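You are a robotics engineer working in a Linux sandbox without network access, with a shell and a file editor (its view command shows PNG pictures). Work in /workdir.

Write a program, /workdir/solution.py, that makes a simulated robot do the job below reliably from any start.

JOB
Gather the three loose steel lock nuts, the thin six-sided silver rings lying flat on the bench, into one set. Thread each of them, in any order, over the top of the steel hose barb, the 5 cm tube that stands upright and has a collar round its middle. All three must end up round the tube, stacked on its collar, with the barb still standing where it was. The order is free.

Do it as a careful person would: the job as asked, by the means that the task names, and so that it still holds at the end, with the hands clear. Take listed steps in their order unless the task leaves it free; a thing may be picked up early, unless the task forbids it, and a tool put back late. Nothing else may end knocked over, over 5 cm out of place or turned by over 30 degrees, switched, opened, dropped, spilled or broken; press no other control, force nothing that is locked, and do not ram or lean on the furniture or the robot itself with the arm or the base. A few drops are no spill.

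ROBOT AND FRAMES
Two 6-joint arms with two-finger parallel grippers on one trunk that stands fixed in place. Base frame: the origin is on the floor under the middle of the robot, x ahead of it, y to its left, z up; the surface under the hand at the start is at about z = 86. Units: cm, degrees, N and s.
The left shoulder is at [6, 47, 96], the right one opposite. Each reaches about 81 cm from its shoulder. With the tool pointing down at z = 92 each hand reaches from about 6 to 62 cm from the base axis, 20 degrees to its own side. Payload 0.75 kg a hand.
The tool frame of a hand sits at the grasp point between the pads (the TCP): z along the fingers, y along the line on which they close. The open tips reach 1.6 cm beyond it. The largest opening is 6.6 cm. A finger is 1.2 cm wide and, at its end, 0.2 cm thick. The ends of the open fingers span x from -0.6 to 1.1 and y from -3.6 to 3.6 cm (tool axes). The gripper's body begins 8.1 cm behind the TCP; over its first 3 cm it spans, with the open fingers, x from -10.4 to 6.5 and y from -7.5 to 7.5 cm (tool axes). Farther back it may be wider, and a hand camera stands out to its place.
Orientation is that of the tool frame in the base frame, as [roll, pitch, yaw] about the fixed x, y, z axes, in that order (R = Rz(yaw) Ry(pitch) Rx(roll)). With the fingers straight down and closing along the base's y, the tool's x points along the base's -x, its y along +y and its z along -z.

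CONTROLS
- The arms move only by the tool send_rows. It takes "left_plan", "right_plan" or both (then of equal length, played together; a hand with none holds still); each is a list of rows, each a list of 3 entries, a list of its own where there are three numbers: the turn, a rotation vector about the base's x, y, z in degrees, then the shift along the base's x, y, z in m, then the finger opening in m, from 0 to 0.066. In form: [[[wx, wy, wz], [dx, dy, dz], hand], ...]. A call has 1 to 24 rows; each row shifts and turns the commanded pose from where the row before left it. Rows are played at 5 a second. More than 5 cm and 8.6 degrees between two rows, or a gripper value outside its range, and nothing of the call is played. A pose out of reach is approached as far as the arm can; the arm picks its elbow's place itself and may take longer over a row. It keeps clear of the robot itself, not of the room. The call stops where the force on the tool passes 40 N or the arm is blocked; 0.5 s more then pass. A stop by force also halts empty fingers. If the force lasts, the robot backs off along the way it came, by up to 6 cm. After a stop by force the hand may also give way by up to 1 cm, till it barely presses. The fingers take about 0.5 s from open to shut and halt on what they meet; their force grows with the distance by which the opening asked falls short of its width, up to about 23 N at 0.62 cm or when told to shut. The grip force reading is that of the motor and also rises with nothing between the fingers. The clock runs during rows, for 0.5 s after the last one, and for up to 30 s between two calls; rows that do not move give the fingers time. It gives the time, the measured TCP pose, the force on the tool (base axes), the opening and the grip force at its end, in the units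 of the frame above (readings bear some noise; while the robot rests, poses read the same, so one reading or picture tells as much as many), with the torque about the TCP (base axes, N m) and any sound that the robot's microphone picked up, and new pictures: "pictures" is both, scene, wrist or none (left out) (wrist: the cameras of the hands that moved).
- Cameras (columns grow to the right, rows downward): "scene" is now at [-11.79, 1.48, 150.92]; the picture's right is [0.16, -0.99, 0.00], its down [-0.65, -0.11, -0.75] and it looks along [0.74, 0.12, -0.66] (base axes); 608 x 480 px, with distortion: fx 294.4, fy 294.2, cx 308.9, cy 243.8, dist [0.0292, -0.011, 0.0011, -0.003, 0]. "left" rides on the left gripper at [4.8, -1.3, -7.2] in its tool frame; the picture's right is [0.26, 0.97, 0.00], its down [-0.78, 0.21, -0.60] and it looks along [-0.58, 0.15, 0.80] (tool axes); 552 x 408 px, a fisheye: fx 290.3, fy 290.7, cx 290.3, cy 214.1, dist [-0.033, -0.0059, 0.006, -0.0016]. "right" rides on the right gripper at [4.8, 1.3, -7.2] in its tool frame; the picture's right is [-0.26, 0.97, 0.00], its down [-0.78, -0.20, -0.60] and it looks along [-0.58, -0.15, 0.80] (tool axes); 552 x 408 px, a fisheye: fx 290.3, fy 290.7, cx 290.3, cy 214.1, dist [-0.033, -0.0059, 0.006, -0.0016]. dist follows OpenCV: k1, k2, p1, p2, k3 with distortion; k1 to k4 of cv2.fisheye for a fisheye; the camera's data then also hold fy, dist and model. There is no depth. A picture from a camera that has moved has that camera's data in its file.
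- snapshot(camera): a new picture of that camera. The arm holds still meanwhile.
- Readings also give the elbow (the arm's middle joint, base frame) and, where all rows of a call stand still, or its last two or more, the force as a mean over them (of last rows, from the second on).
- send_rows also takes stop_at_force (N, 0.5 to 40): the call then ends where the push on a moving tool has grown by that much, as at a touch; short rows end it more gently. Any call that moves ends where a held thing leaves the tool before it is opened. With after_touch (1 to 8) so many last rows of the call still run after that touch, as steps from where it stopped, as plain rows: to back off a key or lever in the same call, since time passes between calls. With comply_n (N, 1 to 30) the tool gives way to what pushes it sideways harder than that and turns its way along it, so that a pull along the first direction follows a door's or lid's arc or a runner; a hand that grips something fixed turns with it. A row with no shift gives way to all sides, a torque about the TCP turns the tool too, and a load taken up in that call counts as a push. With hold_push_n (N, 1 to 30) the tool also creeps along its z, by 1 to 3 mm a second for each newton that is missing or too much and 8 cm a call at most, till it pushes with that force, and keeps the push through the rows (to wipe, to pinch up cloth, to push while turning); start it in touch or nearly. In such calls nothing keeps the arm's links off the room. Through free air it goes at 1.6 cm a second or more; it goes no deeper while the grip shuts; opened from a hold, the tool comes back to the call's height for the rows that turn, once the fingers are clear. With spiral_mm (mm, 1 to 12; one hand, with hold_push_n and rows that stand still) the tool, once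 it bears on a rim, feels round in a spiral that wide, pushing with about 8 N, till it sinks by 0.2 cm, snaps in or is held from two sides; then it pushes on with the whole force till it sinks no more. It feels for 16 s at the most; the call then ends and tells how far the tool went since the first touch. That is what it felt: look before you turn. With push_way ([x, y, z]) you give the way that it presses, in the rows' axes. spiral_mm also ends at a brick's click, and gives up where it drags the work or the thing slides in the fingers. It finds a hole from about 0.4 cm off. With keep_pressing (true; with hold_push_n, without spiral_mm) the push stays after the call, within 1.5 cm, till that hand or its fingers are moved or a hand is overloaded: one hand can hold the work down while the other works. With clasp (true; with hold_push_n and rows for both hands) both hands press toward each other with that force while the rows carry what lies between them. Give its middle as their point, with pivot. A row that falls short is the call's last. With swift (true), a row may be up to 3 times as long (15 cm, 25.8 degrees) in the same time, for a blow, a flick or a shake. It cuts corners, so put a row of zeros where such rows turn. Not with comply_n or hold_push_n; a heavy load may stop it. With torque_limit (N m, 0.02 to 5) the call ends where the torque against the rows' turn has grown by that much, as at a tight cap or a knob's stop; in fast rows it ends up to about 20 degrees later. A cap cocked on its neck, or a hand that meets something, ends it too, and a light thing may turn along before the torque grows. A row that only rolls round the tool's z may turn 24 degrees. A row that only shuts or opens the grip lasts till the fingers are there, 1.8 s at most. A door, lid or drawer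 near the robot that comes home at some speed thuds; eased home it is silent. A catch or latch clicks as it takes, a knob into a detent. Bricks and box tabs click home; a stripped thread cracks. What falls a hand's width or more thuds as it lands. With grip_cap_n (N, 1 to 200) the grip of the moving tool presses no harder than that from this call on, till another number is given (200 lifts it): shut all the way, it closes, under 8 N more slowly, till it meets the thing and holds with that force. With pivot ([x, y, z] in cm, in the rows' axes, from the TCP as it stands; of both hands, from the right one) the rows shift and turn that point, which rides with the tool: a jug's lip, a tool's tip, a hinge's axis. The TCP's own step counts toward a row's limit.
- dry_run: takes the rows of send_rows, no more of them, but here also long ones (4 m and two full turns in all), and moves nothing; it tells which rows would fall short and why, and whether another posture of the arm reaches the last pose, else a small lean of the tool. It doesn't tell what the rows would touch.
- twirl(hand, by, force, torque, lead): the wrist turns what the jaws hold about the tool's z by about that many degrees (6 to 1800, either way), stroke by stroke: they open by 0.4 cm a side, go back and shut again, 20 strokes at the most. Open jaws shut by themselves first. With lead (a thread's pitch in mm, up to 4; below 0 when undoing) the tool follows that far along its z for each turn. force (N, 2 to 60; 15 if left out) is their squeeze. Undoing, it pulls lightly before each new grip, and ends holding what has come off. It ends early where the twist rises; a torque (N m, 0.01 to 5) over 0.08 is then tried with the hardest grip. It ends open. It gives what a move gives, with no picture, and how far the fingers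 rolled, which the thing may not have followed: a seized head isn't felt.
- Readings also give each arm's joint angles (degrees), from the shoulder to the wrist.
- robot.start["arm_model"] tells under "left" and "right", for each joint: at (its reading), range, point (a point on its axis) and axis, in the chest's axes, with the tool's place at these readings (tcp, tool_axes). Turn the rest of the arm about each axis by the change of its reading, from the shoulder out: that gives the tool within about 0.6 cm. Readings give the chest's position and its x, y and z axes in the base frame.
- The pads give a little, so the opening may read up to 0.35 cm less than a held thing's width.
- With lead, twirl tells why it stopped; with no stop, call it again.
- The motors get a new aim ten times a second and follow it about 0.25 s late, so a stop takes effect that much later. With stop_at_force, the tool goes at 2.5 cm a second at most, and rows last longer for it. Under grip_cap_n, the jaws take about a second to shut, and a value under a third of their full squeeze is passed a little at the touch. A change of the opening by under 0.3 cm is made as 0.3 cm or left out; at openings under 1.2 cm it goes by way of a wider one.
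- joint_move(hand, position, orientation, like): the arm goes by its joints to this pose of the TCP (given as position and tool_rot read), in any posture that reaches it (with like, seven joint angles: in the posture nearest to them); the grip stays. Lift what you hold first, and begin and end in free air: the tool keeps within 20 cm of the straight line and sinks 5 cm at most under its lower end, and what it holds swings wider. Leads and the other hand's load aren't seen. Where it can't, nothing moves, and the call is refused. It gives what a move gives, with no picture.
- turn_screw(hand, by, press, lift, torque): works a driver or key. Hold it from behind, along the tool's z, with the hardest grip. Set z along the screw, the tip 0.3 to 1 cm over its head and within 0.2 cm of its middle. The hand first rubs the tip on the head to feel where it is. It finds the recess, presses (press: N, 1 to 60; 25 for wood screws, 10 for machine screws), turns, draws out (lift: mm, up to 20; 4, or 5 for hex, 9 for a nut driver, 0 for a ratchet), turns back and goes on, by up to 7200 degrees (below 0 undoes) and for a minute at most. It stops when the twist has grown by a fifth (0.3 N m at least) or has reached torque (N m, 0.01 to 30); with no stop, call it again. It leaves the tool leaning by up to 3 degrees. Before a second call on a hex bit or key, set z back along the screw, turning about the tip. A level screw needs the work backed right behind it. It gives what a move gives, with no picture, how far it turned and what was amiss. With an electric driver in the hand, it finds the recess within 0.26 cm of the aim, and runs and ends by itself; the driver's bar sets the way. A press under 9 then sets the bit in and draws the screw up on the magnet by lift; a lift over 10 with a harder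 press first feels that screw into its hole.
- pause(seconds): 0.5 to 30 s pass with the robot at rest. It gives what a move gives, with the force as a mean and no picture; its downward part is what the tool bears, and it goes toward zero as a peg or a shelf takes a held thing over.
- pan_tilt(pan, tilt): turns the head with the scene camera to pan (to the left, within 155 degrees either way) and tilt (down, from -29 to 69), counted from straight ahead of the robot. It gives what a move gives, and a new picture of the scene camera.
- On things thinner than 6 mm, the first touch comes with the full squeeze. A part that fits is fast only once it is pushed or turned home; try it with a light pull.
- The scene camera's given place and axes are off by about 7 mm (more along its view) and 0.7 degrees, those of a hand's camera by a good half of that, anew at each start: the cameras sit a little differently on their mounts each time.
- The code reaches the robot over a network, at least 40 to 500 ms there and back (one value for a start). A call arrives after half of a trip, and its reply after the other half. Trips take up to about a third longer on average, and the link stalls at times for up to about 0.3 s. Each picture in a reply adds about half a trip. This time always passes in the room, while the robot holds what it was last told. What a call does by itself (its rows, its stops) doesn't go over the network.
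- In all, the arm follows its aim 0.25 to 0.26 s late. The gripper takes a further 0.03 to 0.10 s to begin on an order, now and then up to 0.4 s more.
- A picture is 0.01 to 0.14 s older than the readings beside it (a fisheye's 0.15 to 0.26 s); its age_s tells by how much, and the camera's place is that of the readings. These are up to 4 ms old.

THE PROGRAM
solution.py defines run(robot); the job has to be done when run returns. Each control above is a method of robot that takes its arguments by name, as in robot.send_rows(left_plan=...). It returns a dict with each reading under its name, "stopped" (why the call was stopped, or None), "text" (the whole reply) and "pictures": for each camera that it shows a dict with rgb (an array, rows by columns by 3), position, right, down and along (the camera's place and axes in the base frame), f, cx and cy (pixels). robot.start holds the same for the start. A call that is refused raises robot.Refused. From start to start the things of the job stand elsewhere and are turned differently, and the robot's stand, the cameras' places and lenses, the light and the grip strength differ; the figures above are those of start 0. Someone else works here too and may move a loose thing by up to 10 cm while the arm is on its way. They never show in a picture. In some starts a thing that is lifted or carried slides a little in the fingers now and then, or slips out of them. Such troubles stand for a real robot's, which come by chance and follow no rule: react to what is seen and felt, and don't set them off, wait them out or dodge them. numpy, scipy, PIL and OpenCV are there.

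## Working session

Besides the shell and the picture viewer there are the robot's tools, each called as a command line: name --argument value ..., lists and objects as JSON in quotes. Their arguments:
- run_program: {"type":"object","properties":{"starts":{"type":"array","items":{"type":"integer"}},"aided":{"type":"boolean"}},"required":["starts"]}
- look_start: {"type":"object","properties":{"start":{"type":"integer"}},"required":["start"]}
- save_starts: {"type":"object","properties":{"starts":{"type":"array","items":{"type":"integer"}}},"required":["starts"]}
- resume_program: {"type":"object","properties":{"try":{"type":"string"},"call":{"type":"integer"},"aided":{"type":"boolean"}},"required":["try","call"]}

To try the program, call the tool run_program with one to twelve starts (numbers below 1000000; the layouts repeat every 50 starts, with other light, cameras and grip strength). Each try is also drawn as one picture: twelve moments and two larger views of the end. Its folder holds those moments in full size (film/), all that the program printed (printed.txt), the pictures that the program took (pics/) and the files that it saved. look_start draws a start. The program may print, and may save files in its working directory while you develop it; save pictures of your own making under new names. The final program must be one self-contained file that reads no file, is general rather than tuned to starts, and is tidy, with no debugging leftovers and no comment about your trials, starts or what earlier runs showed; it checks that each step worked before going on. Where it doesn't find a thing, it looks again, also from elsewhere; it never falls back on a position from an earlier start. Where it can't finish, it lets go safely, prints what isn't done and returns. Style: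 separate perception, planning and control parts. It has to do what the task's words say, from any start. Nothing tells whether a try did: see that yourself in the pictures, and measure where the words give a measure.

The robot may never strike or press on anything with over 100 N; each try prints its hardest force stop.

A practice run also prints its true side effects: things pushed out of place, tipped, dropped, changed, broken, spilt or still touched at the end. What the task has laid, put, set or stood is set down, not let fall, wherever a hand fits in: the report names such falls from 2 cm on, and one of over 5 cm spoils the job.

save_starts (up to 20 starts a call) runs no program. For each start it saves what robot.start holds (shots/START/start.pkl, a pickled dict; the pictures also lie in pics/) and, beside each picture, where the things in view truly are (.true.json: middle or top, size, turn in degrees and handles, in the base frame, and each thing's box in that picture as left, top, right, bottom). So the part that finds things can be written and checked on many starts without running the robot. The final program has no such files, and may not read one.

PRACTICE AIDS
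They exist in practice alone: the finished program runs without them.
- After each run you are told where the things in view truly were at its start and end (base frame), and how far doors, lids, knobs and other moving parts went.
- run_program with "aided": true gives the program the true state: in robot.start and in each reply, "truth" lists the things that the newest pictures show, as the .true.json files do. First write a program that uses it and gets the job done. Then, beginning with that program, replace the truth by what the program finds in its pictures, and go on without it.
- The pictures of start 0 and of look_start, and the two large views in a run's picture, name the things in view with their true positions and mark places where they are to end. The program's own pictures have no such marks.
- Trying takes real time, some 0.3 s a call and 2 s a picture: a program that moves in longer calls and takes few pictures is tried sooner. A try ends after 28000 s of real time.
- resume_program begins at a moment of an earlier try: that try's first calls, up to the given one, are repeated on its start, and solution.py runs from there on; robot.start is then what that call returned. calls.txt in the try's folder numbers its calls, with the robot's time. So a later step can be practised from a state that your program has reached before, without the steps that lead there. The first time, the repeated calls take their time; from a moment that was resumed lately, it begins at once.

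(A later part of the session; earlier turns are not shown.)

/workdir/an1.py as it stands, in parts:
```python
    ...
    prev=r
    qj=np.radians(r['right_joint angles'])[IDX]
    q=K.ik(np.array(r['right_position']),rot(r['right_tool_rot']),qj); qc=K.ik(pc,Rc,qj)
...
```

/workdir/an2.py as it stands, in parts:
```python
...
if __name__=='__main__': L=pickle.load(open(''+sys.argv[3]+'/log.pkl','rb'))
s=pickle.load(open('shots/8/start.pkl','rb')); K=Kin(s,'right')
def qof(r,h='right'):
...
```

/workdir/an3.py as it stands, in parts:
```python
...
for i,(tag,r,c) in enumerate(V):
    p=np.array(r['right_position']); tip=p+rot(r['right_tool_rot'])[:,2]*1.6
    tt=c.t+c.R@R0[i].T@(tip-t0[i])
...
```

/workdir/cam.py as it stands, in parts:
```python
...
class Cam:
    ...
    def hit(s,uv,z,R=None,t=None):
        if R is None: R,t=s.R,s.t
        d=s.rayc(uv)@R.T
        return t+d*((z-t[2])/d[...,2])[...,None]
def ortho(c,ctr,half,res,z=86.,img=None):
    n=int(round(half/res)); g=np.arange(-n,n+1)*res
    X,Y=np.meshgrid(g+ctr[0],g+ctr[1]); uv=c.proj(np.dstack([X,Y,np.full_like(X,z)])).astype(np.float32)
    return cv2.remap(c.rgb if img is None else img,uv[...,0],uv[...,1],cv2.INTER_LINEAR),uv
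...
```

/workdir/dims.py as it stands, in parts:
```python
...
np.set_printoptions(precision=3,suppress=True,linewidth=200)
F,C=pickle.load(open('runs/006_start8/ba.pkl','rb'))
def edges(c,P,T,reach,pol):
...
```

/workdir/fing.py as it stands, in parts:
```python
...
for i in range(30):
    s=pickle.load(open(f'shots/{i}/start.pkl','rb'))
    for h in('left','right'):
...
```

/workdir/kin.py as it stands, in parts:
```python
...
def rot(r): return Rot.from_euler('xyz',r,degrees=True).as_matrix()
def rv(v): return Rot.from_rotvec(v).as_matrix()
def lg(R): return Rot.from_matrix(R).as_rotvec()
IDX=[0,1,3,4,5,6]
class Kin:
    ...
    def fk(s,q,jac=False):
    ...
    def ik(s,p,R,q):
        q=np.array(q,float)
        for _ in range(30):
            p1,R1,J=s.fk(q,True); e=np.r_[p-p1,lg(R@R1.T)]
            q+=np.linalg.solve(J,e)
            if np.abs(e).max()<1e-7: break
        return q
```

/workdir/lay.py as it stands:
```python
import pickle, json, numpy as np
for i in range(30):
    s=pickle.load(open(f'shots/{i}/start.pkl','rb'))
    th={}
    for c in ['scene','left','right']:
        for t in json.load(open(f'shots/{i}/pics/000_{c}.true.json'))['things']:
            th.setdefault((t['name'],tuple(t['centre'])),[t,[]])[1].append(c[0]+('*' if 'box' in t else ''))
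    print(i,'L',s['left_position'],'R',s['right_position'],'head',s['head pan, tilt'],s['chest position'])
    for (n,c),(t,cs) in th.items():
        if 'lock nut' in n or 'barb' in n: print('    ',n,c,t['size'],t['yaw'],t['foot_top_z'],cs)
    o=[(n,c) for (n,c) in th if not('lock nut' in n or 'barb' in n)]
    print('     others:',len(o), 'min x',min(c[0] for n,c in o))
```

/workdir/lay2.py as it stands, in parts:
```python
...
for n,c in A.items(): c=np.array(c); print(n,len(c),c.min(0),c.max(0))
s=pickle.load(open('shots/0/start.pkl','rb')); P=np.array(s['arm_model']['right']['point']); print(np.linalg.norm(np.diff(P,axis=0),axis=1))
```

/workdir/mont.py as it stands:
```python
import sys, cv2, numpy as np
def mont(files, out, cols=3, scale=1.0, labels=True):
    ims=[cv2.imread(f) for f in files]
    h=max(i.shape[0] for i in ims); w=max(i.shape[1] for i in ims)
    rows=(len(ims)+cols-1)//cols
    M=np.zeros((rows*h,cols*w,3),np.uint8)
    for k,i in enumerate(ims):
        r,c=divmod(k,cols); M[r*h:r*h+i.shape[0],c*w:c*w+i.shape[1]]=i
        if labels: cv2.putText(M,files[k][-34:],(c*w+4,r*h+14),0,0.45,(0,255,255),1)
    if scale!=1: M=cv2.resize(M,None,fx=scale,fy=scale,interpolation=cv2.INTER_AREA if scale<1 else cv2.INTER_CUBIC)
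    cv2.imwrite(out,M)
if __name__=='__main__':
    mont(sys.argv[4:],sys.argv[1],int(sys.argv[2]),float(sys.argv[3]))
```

View /workdir/v/a.png

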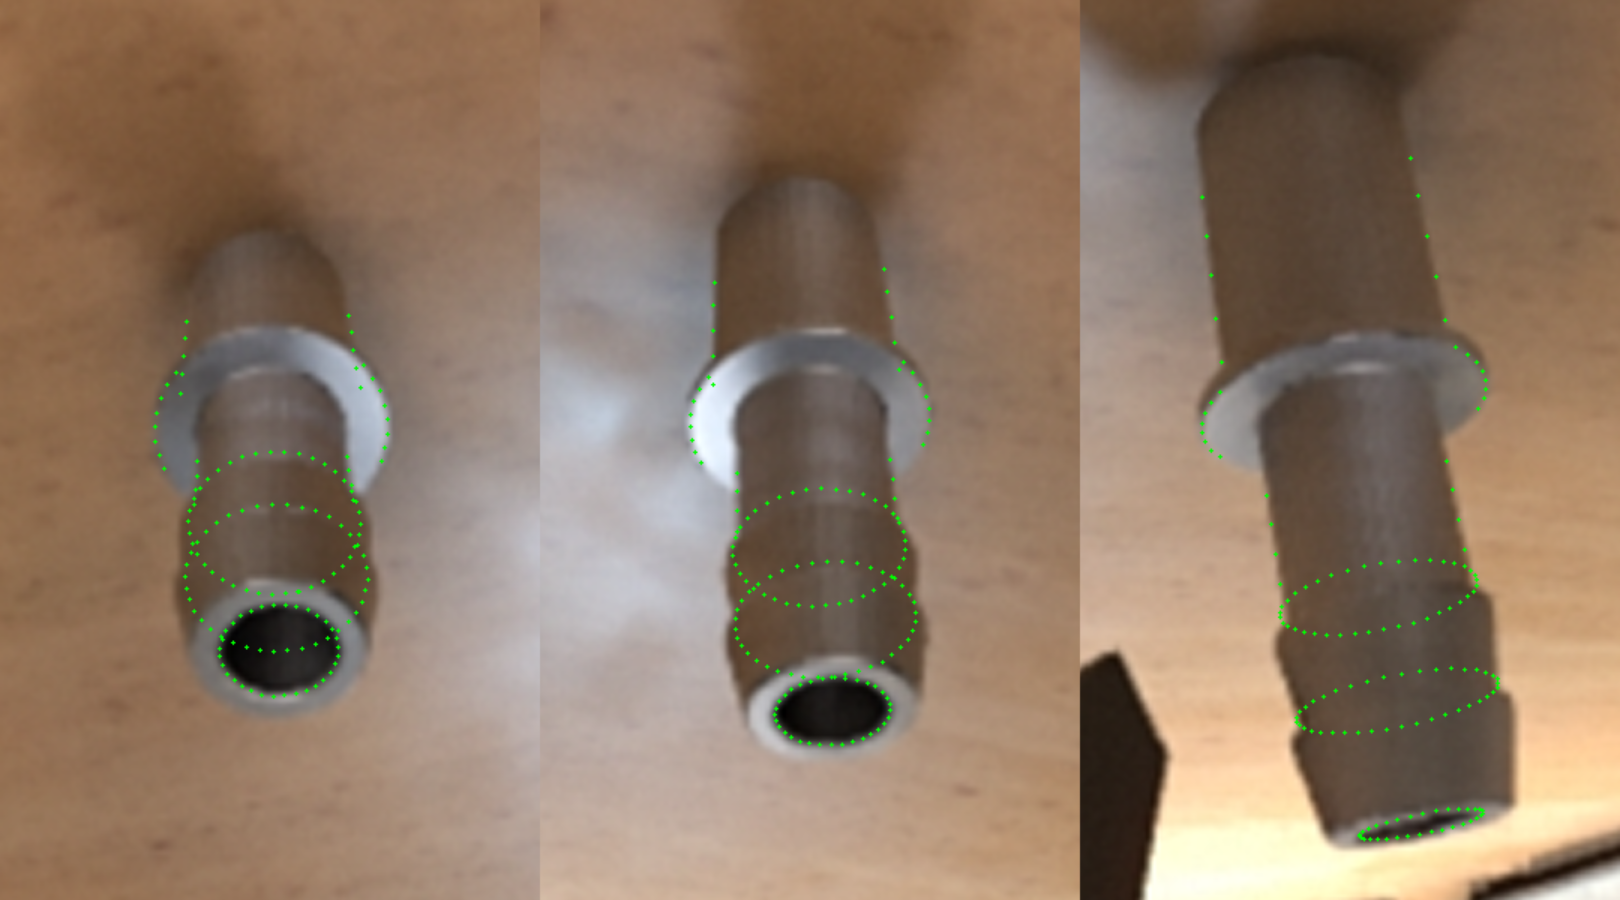

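View /workdir/v/b.png

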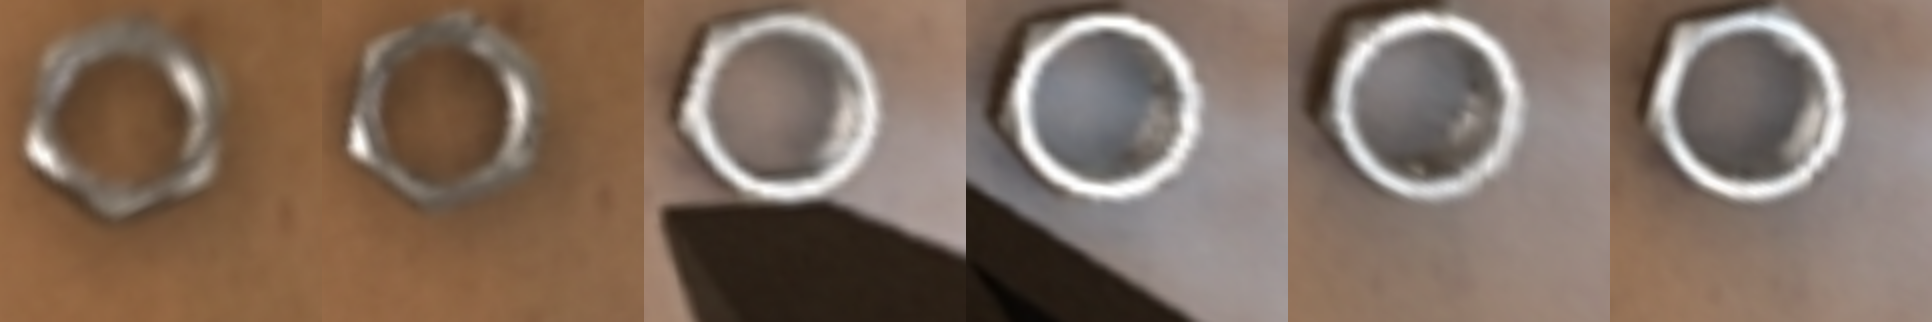

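```bash
cd /workdir; python mont.py v/a.png 3 1 runs/006_start8/pics/0{01,03,05,19,22,25}_right.png; python mont.py v/b.png 3 1 shots/3/pics/*.png shots/7/pics/*.png; python lay.py 2>&1 | head -40
```

```text
0 L [32.65, 13.83, 105.73] R [34.01, -9.87, 101.79] head [9.4, 41.2] [-0.02, 0.01, 96.01]
     steel lock nut (30.7, 18.0, 86.2) [2.1, 1.8, 0.4] 82.0 [86.0, 86.4] ['s*', 'l*', 'r*']
     steel hose barb (45.6, -9.4, 88.6) [1.8, 1.8, 5.1] -124.0 [86.0, 91.1] ['s*', 'l', 'r*']
     steel lock nut (43.5, -12.1, 86.2) [2.1, 1.8, 0.4] 152.0 [86.0, 86.4] ['s*', 'l*', 'r*']
     steel lock nut (39.5, 1.6, 86.2) [2.1, 1.8, 0.4] -170.0 [86.0, 86.4] ['s*', 'l*', 'r*']
     others: 12 min x 57.5
1 L [31.0, 17.21, 109.91] R [27.73, -8.54, 107.37] head [26.5, 52.5] [-0.0, -0.0, 96.01]
     steel lock nut (40.4, 16.6, 86.2) [2.1, 1.8, 0.4] -44.0 [86.0, 86.4] ['s', 'l*', 'r*']
     steel hose barb (39.5, -1.6, 88.6) [1.8, 1.8, 5.1] 124.0 [86.0, 91.1] ['s*', 'l*', 'r*']
     steel lock nut (25.8, -7.5, 86.2) [2.1, 1.8, 0.4] -97.0 [86.0, 86.4] ['s', 'l*', 'r*']
     steel lock nut (26.3, 18.4, 86.2) [2.1, 1.8, 0.4] -89.0 [86.0, 86.4] ['s', 'l*', 'r*']
     others: 12 min x 53.9
2 L [32.76, 13.52, 101.9] R [32.65, -13.69, 101.93] head [-18.4, 50.5] [-0.01, -0.0, 95.99]
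     steel lock nut (49.6, 5.9, 86.2) [2.1, 1.8, 0.4] -7.0 [86.0, 86.4] ['s', 'l*', 'r']
     steel hose barb (29.2, 10.1, 88.6) [1.8, 1.8, 5.1] 18.0 [86.0, 91.1] ['s*', 'l*', 'r*']
     steel lock nut (32.1, -25.8, 86.2) [2.1, 1.8, 0.4] -123.0 [86.0, 86.4] ['s', 'l', 'r*']
     steel lock nut (21.3, 6.3, 86.2) [2.1, 1.8, 0.4] -18.0 [86.0, 86.4] ['s*', 'l*', 'r*']
     others: 12 min x 48.9
3 L [35.8, 21.62, 104.42] R [34.49, -8.05, 101.81] head [19.0, 56.5] [0.0, -0.02, 96.0]
     steel lock nut (36.1, 5.6, 86.2) [2.1, 1.8, 0.4] 98.0 [86.0, 86.4] ['s', 'l*', 'r*']
     steel hose barb (23.7, -1.5, 88.6) [1.8, 1.8, 5.1] -10.0 [86.0, 91.1] ['s*', 'l*', 'r*']
     steel lock nut (27.6, -13.6, 86.2) [2.1, 1.8, 0.4] 161.0 [86.0, 86.4] ['s', 'l', 'r*']
     steel lock nut (33.7, 20.8, 86.2) [2.1, 1.8, 0.4] 6.0 [86.0, 86.4] ['s', 'l*', 'r*']
     others: 12 min x 48.9
4 L [32.73, 13.51, 101.89] R [34.08, -9.73, 101.81] head [-13.3, 53.8] [0.01, -0.02, 95.99]
     steel lock nut (38.8, 2.3, 86.2) [2.1, 1.8, 0.4] 78.0 [86.0, 86.4] ['s', 'l', 'r*']
     steel hose barb (42.4, 5.7, 88.6) [1.8, 1.8, 5.1] 15.0 [86.0, 91.1] ['s*', 'l*', 'r']
     steel lock nut (27.3, -15.1, 86.2) [2.1, 1.8, 0.4] 93.0 [86.0, 86.4] ['s*', 'l*', 'r*']
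     steel lock nut (38.0, 13.4, 86.2) [2.1, 1.8, 0.4] -3.0 [86.0, 86.4] ['s*', 'l*', 'r*']
     others: 12 min x 53.9
5 L [34.9, 5.78, 101.73] R [34.33, -23.89, 104.97] head [8.1, 56.8] [0.01, -0.0, 96.01]
     steel lock nut (41.8, 1.7, 86.2) [2.1, 1.8, 0.4] 69.0 [86.0, 86.4] ['s', 'l*', 'r*']
     steel hose barb (39.6, -11.0, 88.6) [1.8, 1.8, 5.1] 104.0 [86.0, 91.1] ['s*', 'l*', 'r*']
     steel lock nut (40.4, -24.3, 86.2) [2.1, 1.8, 0.4] -134.0 [86.0, 86.4] ['s*', 'l*', 'r*']
     steel lock nut (37.6, 6.4, 86.2) [2.1, 1.8, 0.4] 95.0 [86.0, 86.4] ['s*', 'l*', 'r*']
     others: 12 min x 57.5
6 L [32.47, 14.13, 101.93] R [27.4, -9.53, 106.39] head [-0.5, 56.0] [0.01, 0.02, 95.99]
     steel lock nut (32.1, -2.2, 86.2) [2.1, 1.8, 0.4] -119.0 [86.0, 86.4] ['s', 'l*', 'r*']
     steel hose barb (34.3, 6.4, 88.6) [1.8, 1.8, 5.1] -27.0 [86.0, 91.1] ['s*', 'l*', 'r*']
     steel lock nut (28.0, -6.4, 86.2) [2.1, 1.8, 0.4] -150.0 [86.0, 86.4] ['s', 'l*', 'r*']
```

View /workdir/v/a.png

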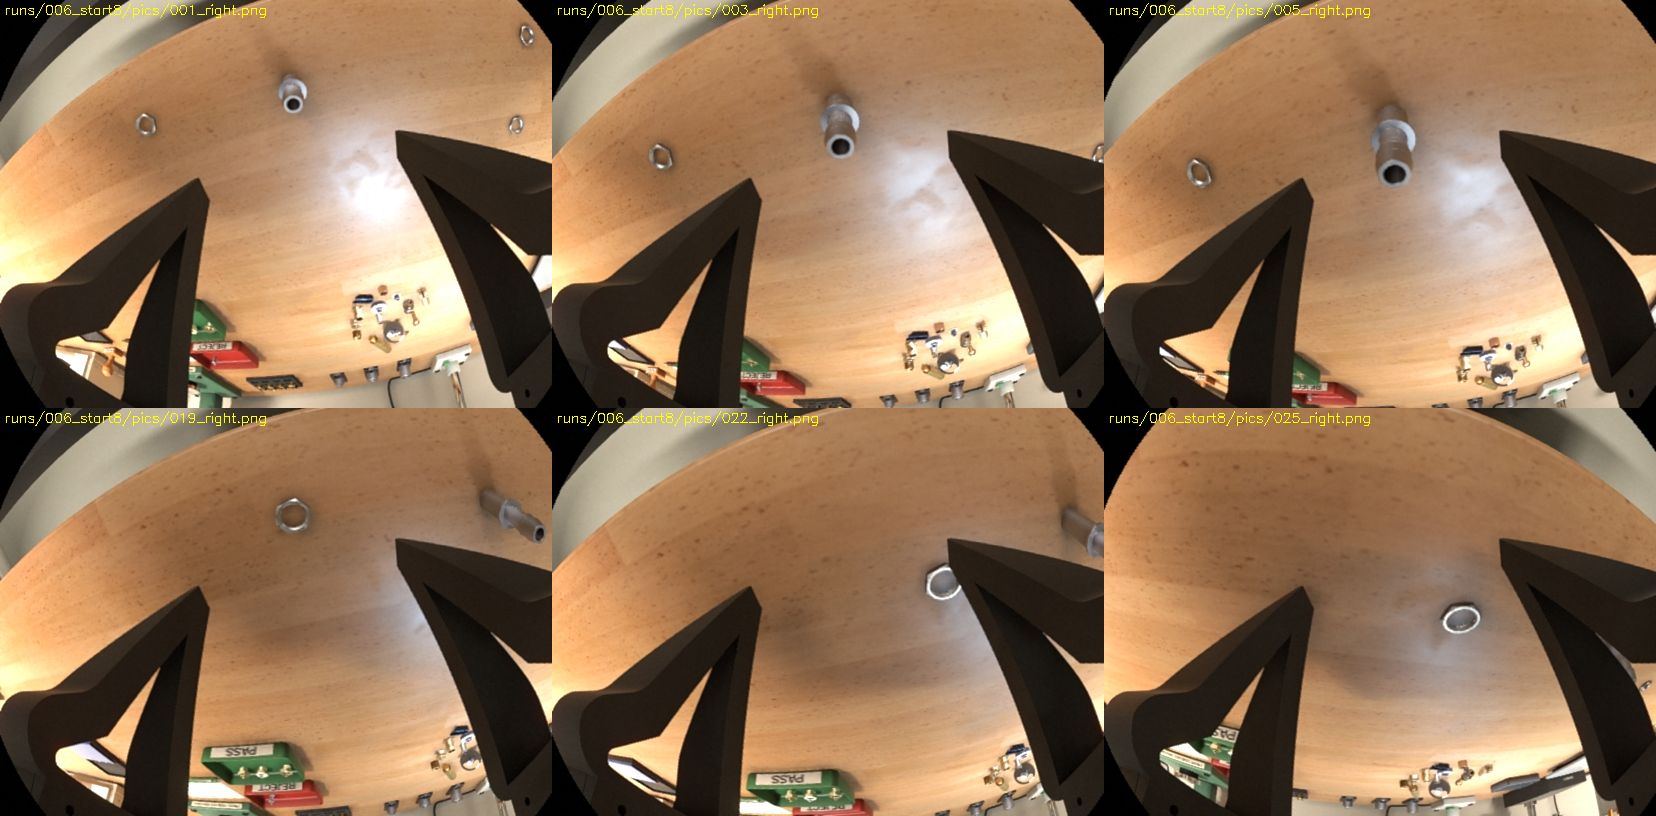

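View /workdir/v/b.png

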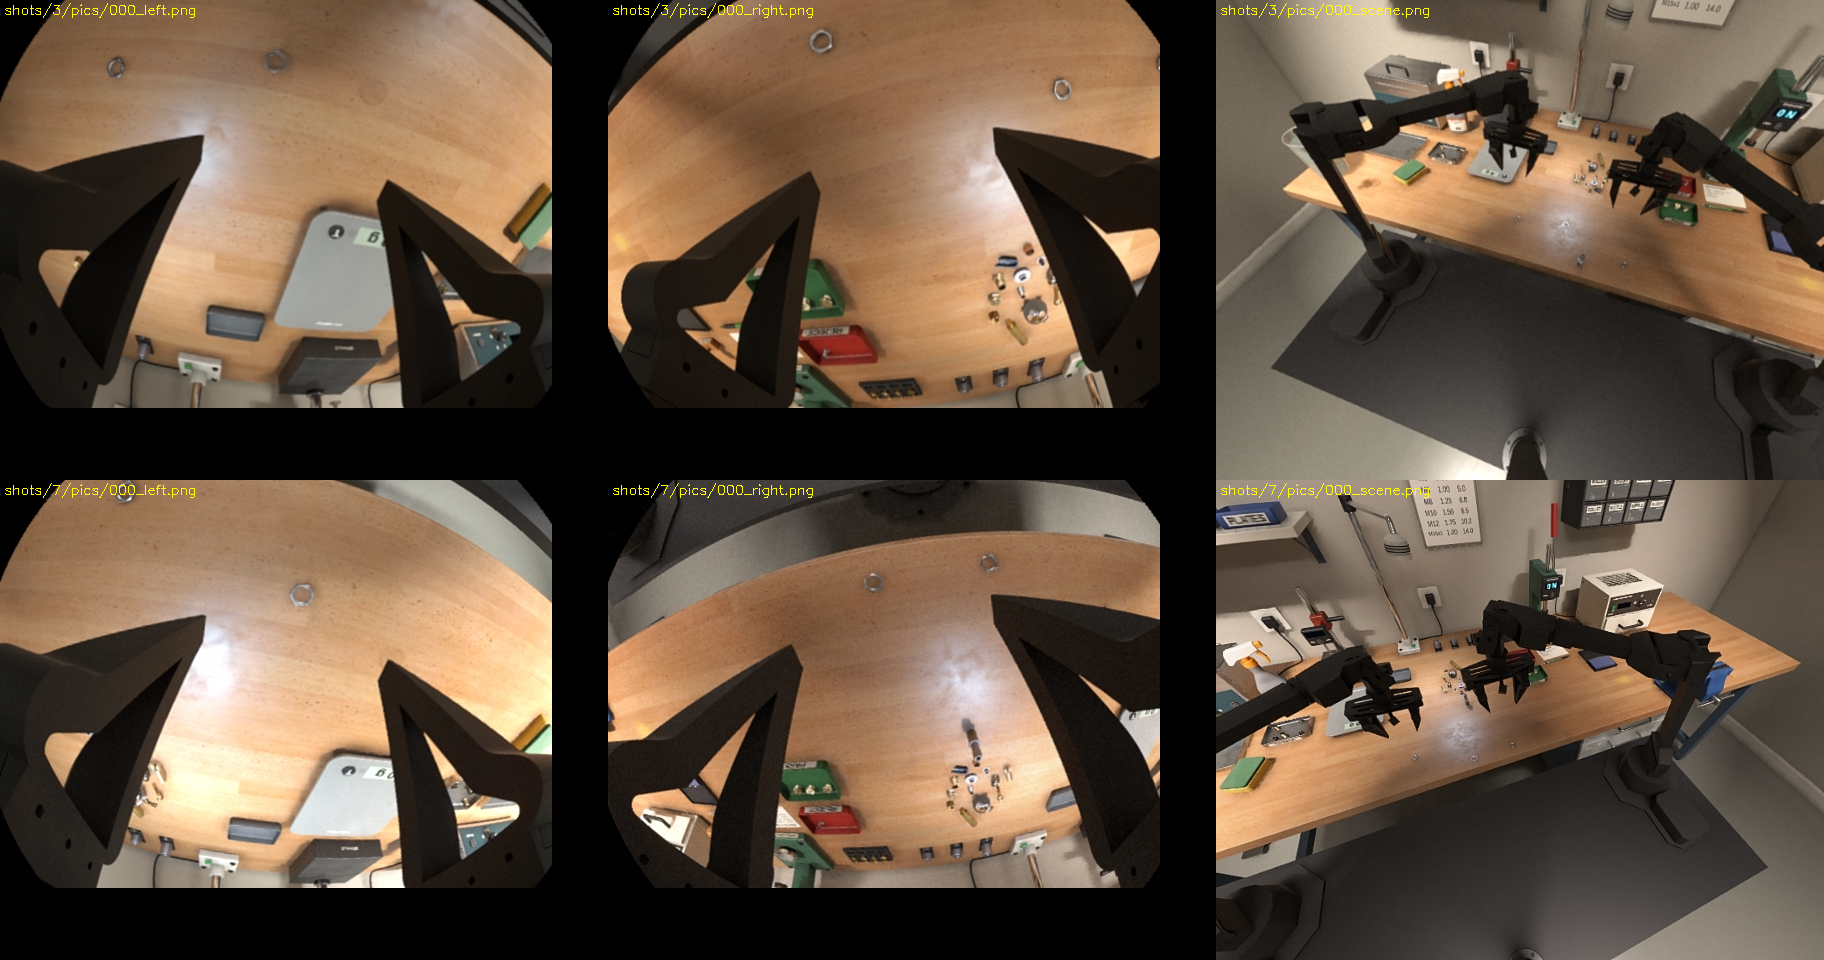

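```bash
cd /workdir; cat > an4.py <<'E'
import pickle, numpy as np, json, cv2
from cam import *
from scipy.optimize import least_squares
np.set_printoptions(precision=2,suppress=True,linewidth=200)
F,C=pickle.load(open('runs/006_start8/ba.pkl','rb'))
s=pickle.load(open('shots/8/start.pkl','rb')); K=Kin(s,'right')
print(s['arm_model']['right'])
c0=Cam(s['pictures']['right']); Rt=rot(s['right_tool_rot']); mt=Rt.T@(c0.t-s['right_position']); mR=Rt.T@c0.R
Q=[];q=np.radians(s['right_joint angles'])[IDX]
for f in F:
    p=json.load(open(f.replace('.png','.json'))); p['rgb']=None; c=Cam(p); R=c.R@mR.T; t=c.t-R@mt; q=K.ik(t,R,q); Q.append(q)
def res(x):
    o=[]
    G=rv([0,0,np.radians(x[2])])
    for q,c in zip(Q,C):
        p,R=K.fk(q+np.radians(x[3:9])); t=p+R@(mt+x[9:12]); Rc=R@rv(np.radians(x[12:15]))@mR
        t2=G@(c.t-[30,-10,86])*(1+x[15]/100)+[30+x[0],-10+x[1],86]
        o.append(np.r_[(t2-t)*10,np.degrees(lg(G@c.R@Rc.T))*3])
    return np.array(o)
r=least_squares(lambda x:np.r_[res(x).ravel(),x[:3]/10,x[3:9]/3,x[9:12]/.3,x[12:15]/.3,x[15]/2],np.zeros(16)); print(r.x)
for q,e in zip(Q,res(r.x)): print(np.degrees(q),e[:3],e[3:]/3)
E
python an4.py
cat > lay3.py <<'E'
import numpy as np, json, glob
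for i in range(30):
    T={}
    for f in glob.glob(f'shots/{i}/pics/*.true.json'):
        for t in json.load(open(f))['things']:
            if t['name'] in('steel lock nut','steel hose barb'): T[tuple(t['centre'])]=t['name']
    d=lambda p:[round(np.hypot(p[0]-6,p[1]-s*47)) for s in(1,-1)]
    b=[p for p in T if 'barb' in T[p]]; n=[p for p in T if 'nut' in T[p]]
    if not b: print(i,'no barb'); continue
    b=b[0]
    print(i,b[:2],d(b),[(d(p),round(np.hypot(p[0]-b[0],p[1]-b[1]),1),'' if any(d(p)[k]<=66 and d(b)[k]<=65 for k in(0,1)) else 'RELAY') for p in n])
E
python lay3.py; python mont.py v/a.png 3 1 runs/006_start8/pics/04{2,4,7}_left.png
```

```text
{'at': [51.47, 14.57, 0.0, 78.55, 0.15, 87.55, 51.31], 'range': [[-175.0, 175.0], [-104.0, 70.0], [0.0, 0.0], [2.0, 178.0], [-175.0, 175.0], [-105.0, 126.0], [-175.0, 175.0]], 'point': [[6.0, -47.0, -4.8], [6.0, -47.0, 0.0], [6.0, -47.0, 0.0], [14.29, -36.59, 27.54], [26.73, -20.96, 26.45], [32.95, -13.15, 25.9], [32.85, -13.23, 15.43]], 'axis': [[0.0, 0.0, 1.0], [-0.7823, 0.6229, 0.0], [0.0, 0.0, 0.0], [-0.7823, 0.6229, 0.0], [0.622, 0.7811, -0.0545], [-0.7822, 0.623, 0.0026], [-0.0094, -0.0076, -0.9999]], 'slides': [False, False, False, False, False, False, False], 'tcp': [32.77, -13.31, 5.93], 'tool_axes': [[-1.0, -0.0018, 0.0087], [-0.0019, 1.0, -0.0076], [-0.0086, -0.0076, -0.9999]]}
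[ 0.82 -0.2   0.15  0.04  0.25 -0.2  -2.51 -0.74  2.72 -0.24 -0.43  0.54 -0.32 -0.31  0.06 -1.02]
[56.65 21.08 71.72 -0.08 86.91 56.72] [-0.33  0.02  0.35] [ 0.   -0.04  0.03]
[56.66 21.73 75.49 -0.09 81.98 56.7 ] [-0.38  0.13  0.24] [ 0.04 -0.06  0.03]
[56.69 22.73 79.84 -0.08 76.65 56.72] [0.04 0.01 0.26] [ 0.04 -0.06  0.01]
[56.69 23.61 82.3  -0.08 73.31 56.68] [ 0.07 -0.04 -0.02] [ 0.05 -0.04 -0.01]
[56.69 24.77 84.39 -0.06 70.07 56.66] [ 0.12 -0.05 -0.32] [ 0.03 -0.06 -0.02]
[58.99 19.99 88.3  -6.31 65.54 41.39] [-0.13  0.11 -0.28] [-0.03 -0.05  0.02]
[ 59.16  15.29 101.11  -7.79  46.33  23.25] [-0.1  -0.12 -0.09] [-0.05 -0.02  0.03]
[ 58.45   9.23 114.66 -10.06  23.36  15.94] [ 0.12 -0.09 -0.13] [-0.09 -0.02  0.02]
[ 58.69   9.19 121.84 -52.17   6.87  58.16] [ 0.62 -0.22  0.3 ] [-0.11 -0.08 -0.05]
[  54.01   11.7    99.65  368.45   50.24 -380.59] [-0.27 -0.21 -0.06] [0.04 0.1  0.03]
[  55.94   23.3    79.72  361.55   77.58 -394.09] [-0.39  0.42 -0.1 ] [-0.06  0.13 -0.01]
[  56.81   34.5    62.47  360.08   98.18 -363.48] [-0.    0.16  0.12] [-0.01  0.14 -0.04]
[  54.24   30.45   66.24  365.85   93.44 -326.28] [0.26 0.21 0.15] [0.07 0.05 0.02]
[  52.8    13.43   91.24  360.33   76.36 -307.69] [-0.2  -0.07 -0.05] [ 0.01 -0.06 -0.  ]
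[  47.43    5.12  105.56  360.34   70.13 -312.91] [-0.13  0.05 -0.19] [-0.01 -0.08 -0.04]
[  47.43    5.2   108.9   360.36   64.69 -312.95] [ 0.01 -0.19 -0.05] [ 0.02 -0.1  -0.04]
[  47.4     6.63  111.17  360.38   60.99 -313.02] [ 0.23 -0.09 -0.31] [-0.01 -0.09 -0.06]
[  47.39    7.92  111.61  360.43   59.59 -322.77] [ 0.15 -0.23 -0.21] [ 0.02 -0.06 -0.05]
[  48.93    3.83  118.17  356.78   49.8  -338.8 ] [ 0.02 -0.01 -0.29] [-0.03 -0.03 -0.06]
[  46.34   -3.15  129.98  365.08   29.67 -367.62] [ 0.2  -0.05 -0.07] [-0.05  0.01  0.01]
[  45.05   16.01  100.04  364.79   78.22 -346.49] [ 0.35  0.11 -0.29] [-0.02  0.07 -0.09]
[  47.04    5.89  106.49  360.73   68.64 -323.56] [-0.03  0.14 -0.23] [-0.02 -0.03 -0.04]
[  56.45   26.16   64.02  360.02   89.19 -303.76] [-0.23  0.    0.53] [ 0.07 -0.05  0.03]
0 (45.6, -9.4) [69, 55] [([38, 70], np.float64(31.2), 'RELAY'), ([70, 51], np.float64(3.4), ''), ([56, 59], np.float64(12.6), '')]
1 (39.5, -1.6) [59, 56] [([46, 72], np.float64(18.2), ''), ([58, 44], np.float64(14.9), ''), ([35, 68], np.float64(24.0), '')]
2 (29.2, 10.1) [44, 62] [([60, 69], np.float64(20.8), ''), ([77, 34], np.float64(36.0), ''), ([43, 55], np.float64(8.8), '')]
3 (23.7, -1.5) [52, 49] [([51, 61], np.float64(14.3), ''), ([64, 40], np.float64(12.7), ''), ([38, 73], np.float64(24.4), '')]
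4 (42.4, 5.7) [55, 64] [([55, 59], np.float64(5.0), ''), ([66, 38], np.float64(25.7), ''), ([46, 68], np.float64(8.9), '')]
5 (39.6, -11.0) [67, 49] [([58, 60], np.float64(12.9), ''), ([79, 41], np.float64(13.3), ''), ([51, 62], np.float64(17.5), '')]
6 (34.3, 6.4) [49, 60] [([56, 52], np.float64(8.9), ''), ([58, 46], np.float64(14.3), ''), ([41, 60], np.float64(11.8), '')]
7 (51.8, -4.8) [69, 62] [([43, 68], np.float64(25.7), 'RELAY'), ([65, 40], np.float64(24.9), ''), ([54, 50], np.float64(23.8), '')]
8 (31.7, -8.0) [61, 47] [([48, 68], np.float64(21.3), ''), ([71, 36], np.float64(12.1), ''), ([41, 65], np.float64(21.6), '')]
9 (22.5, -6.1) [56, 44] [([33, 84], np.float64(39.8), ''), ([60, 57], np.float64(18.9), ''), ([45, 54], np.float64(11.0), '')]
10 (32.1, -13.1) [66, 43] [([62, 58], np.float64(15.6), ''), ([81, 32], np.float64(15.9), ''), ([41, 58], np.float64(24.3), '')]
11 (27.5, -9.7) [61, 43] [([48, 57], np.float64(14.5), ''), ([69, 32], np.float64(11.0), ''), ([48, 62], np.float64(18.8), '')]
12 (33.3, 13.0) [44, 66] [([51, 54], np.float64(12.2), ''), ([68, 39], np.float64(29.2), 'RELAY'), ([41, 59], np.float64(10.8), '')]
13 (42.8, 0.9) [59, 60] [([40, 65], np.float64(18.9), ''), ([56, 48], np.float64(15.7), ''), ([37, 64], np.float64(22.9), '')]
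14 (21.8, 3.1) [47, 53] [([42, 73], np.float64(21.7), ''), ([71, 54], np.float64(28.3), ''), ([30, 72], np.float64(19.8), '')]
15 (24.9, -7.2) [57, 44] [([40, 65], np.float64(21.7), ''), ([53, 55], np.float64(11.0), ''), ([36, 64], np.float64(22.6), '')]
16 (48.9, -4.1) [67, 61] [([51, 70], np.float64(17.1), 'RELAY'), ([70, 37], np.float64(24.0), ''), ([59, 49], np.float64(16.4), '')]
17 (40.8, 6.9) [53, 64] [([51, 53], np.float64(14.4), ''), ([61, 57], np.float64(9.5), ''), ([42, 59], np.float64(16.8), '')]
18 (39.8, -6.6) [63, 53] [([38, 72], np.float64(27.9), ''), ([69, 51], np.float64(5.9), ''), ([51, 61], np.float64(13.1), '')]
19 (36.7, -5.2) [61, 52] [([43, 81], np.float64(31.4), ''), ([64, 39], np.float64(14.2), ''), ([33, 66], np.float64(27.2), '')]
20 (44.3, -6.8) [66, 56] [([47, 78], np.float64(27.7), 'RELAY'), ([59, 48], np.float64(13.3), ''), ([42, 70], np.float64(25.1), 'RELAY')]
21 (45.1, 7.1) [56, 67] [([56, 75], np.float64(8.1), ''), ([57, 52], np.float64(15.0), ''), ([44, 60], np.float64(17.0), '')]
22 (32.8, -13.7) [66, 43] [([37, 68], np.float64(31.6), 'RELAY'), ([64, 41], np.float64(4.0), ''), ([50, 49], np.float64(16.9), '')]
23 (33.2, 3.1) [52, 57] [([55, 63], np.float64(8.1), ''), ([66, 43], np.float64(16.3), ''), ([45, 57], np.float64(8.1), '')]
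24 (41.7, -0.1) [59, 59] [([46, 72], np.float64(16.7), ''), ([64, 47], np.float64(11.8), ''), ([35, 72], np.float64(24.3), '')]
25 (43.6, 17.4) [48, 75] [([55, 75], np.float64(7.5), ''), ([56, 56], np.float64(19.0), ''), ([43, 60], np.float64(18.2), '')]
26 (39.6, -11.5) [67, 49] [([61, 72], np.float64(23.6), 'RELAY'), ([57, 48], np.float64(12.2), ''), ([45, 74], np.float64(29.7), 'RELAY')]
27 (27.2, 9.7) [43, 61] [([43, 64], np.float64(4.3), ''), ([74, 40], np.float64(31.7), ''), ([35, 66], np.float64(7.9), '')]
28 (22.7, 6.0) [44, 56] [([50, 76], np.float64(26.0), ''), ([73, 47], np.float64(29.9), ''), ([60, 43], np.float64(16.2), '')]
29 (41.6, 12.7) [49, 70] [([51, 64], np.float64(5.3), ''), ([58, 56], np.float64(14.4), ''), ([44, 73], np.float64(6.2), '')]
```

View /workdir/v/a.png

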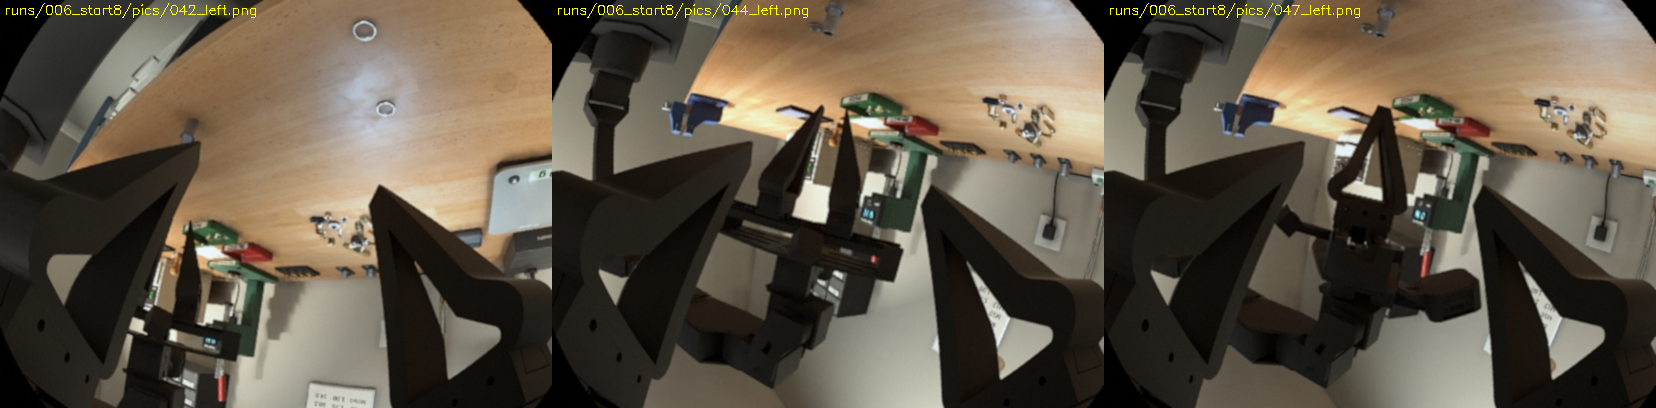

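```bash
cd /workdir; cat > an5.py <<'E'
import pickle, numpy as np, json, cv2
from cam import *
N=[];B=[]
for i in range(30):
    s=pickle.load(open(f'shots/{i}/start.pkl','rb'))
    for h in('left','right'):
        c=Cam(s['pictures'][h])
        for t in json.load(open(f'shots/{i}/pics/000_{h}.true.json'))['things']:
            if t['name'] not in('steel lock nut','steel hose barb'): continue
            b=t['box']; uv=np.array([(b[0]+b[2])/2,(b[1]+b[3])/2])
            if min(b[:2])<=0 or b[2]>=551 or b[3]>=407: continue
            p=c.hit(uv,t['centre'][2]); ang=np.degrees(np.arctan2(np.hypot(*(p-c.t)[:2]),c.t[2]-p[2]))
            if ang>42: continue
            nut='nut' in t['name']
            im=ortho(c,p,2 if nut else 3,.04 if nut else .06,t['centre'][2])[0][...,::-1].copy()
            if np.median(im)<50: continue
            cv2.putText(im,f'{i}{h[0]} {ang:.0f}',(0,10),0,.35,(0,255,255)); (N if nut else B).append(im)
A=N+B
while len(A)%16: A.append(A[0]*0)
cv2.imwrite('v/a.png',np.vstack([np.hstack(A[k:k+16]) for k in range(0,len(A),16)]))
E
python an5.py
```

```text
Traceback (most recent call last):
  File "/workdir/an5.py", line 10, in <module>
    b=t['box']; uv=np.array([(b[0]+b[2])/2,(b[1]+b[3])/2])
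      ~^^^^^^^
KeyError: 'box'
```

View /workdir/v/a.png

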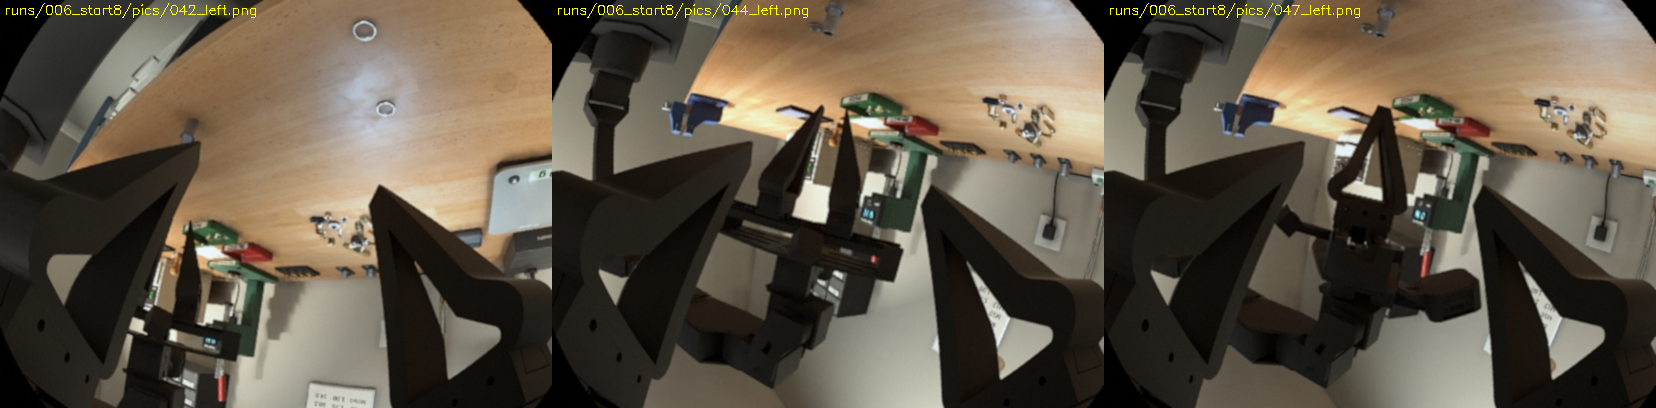

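```bash
cd /workdir; sed -i "s/if t\['name'\] not in('steel lock nut','steel hose barb'): continue/if t['name'] not in('steel lock nut','steel hose barb') or 'box' not in t: continue/" an5.py; python an5.py
```

```text
(no output)
```

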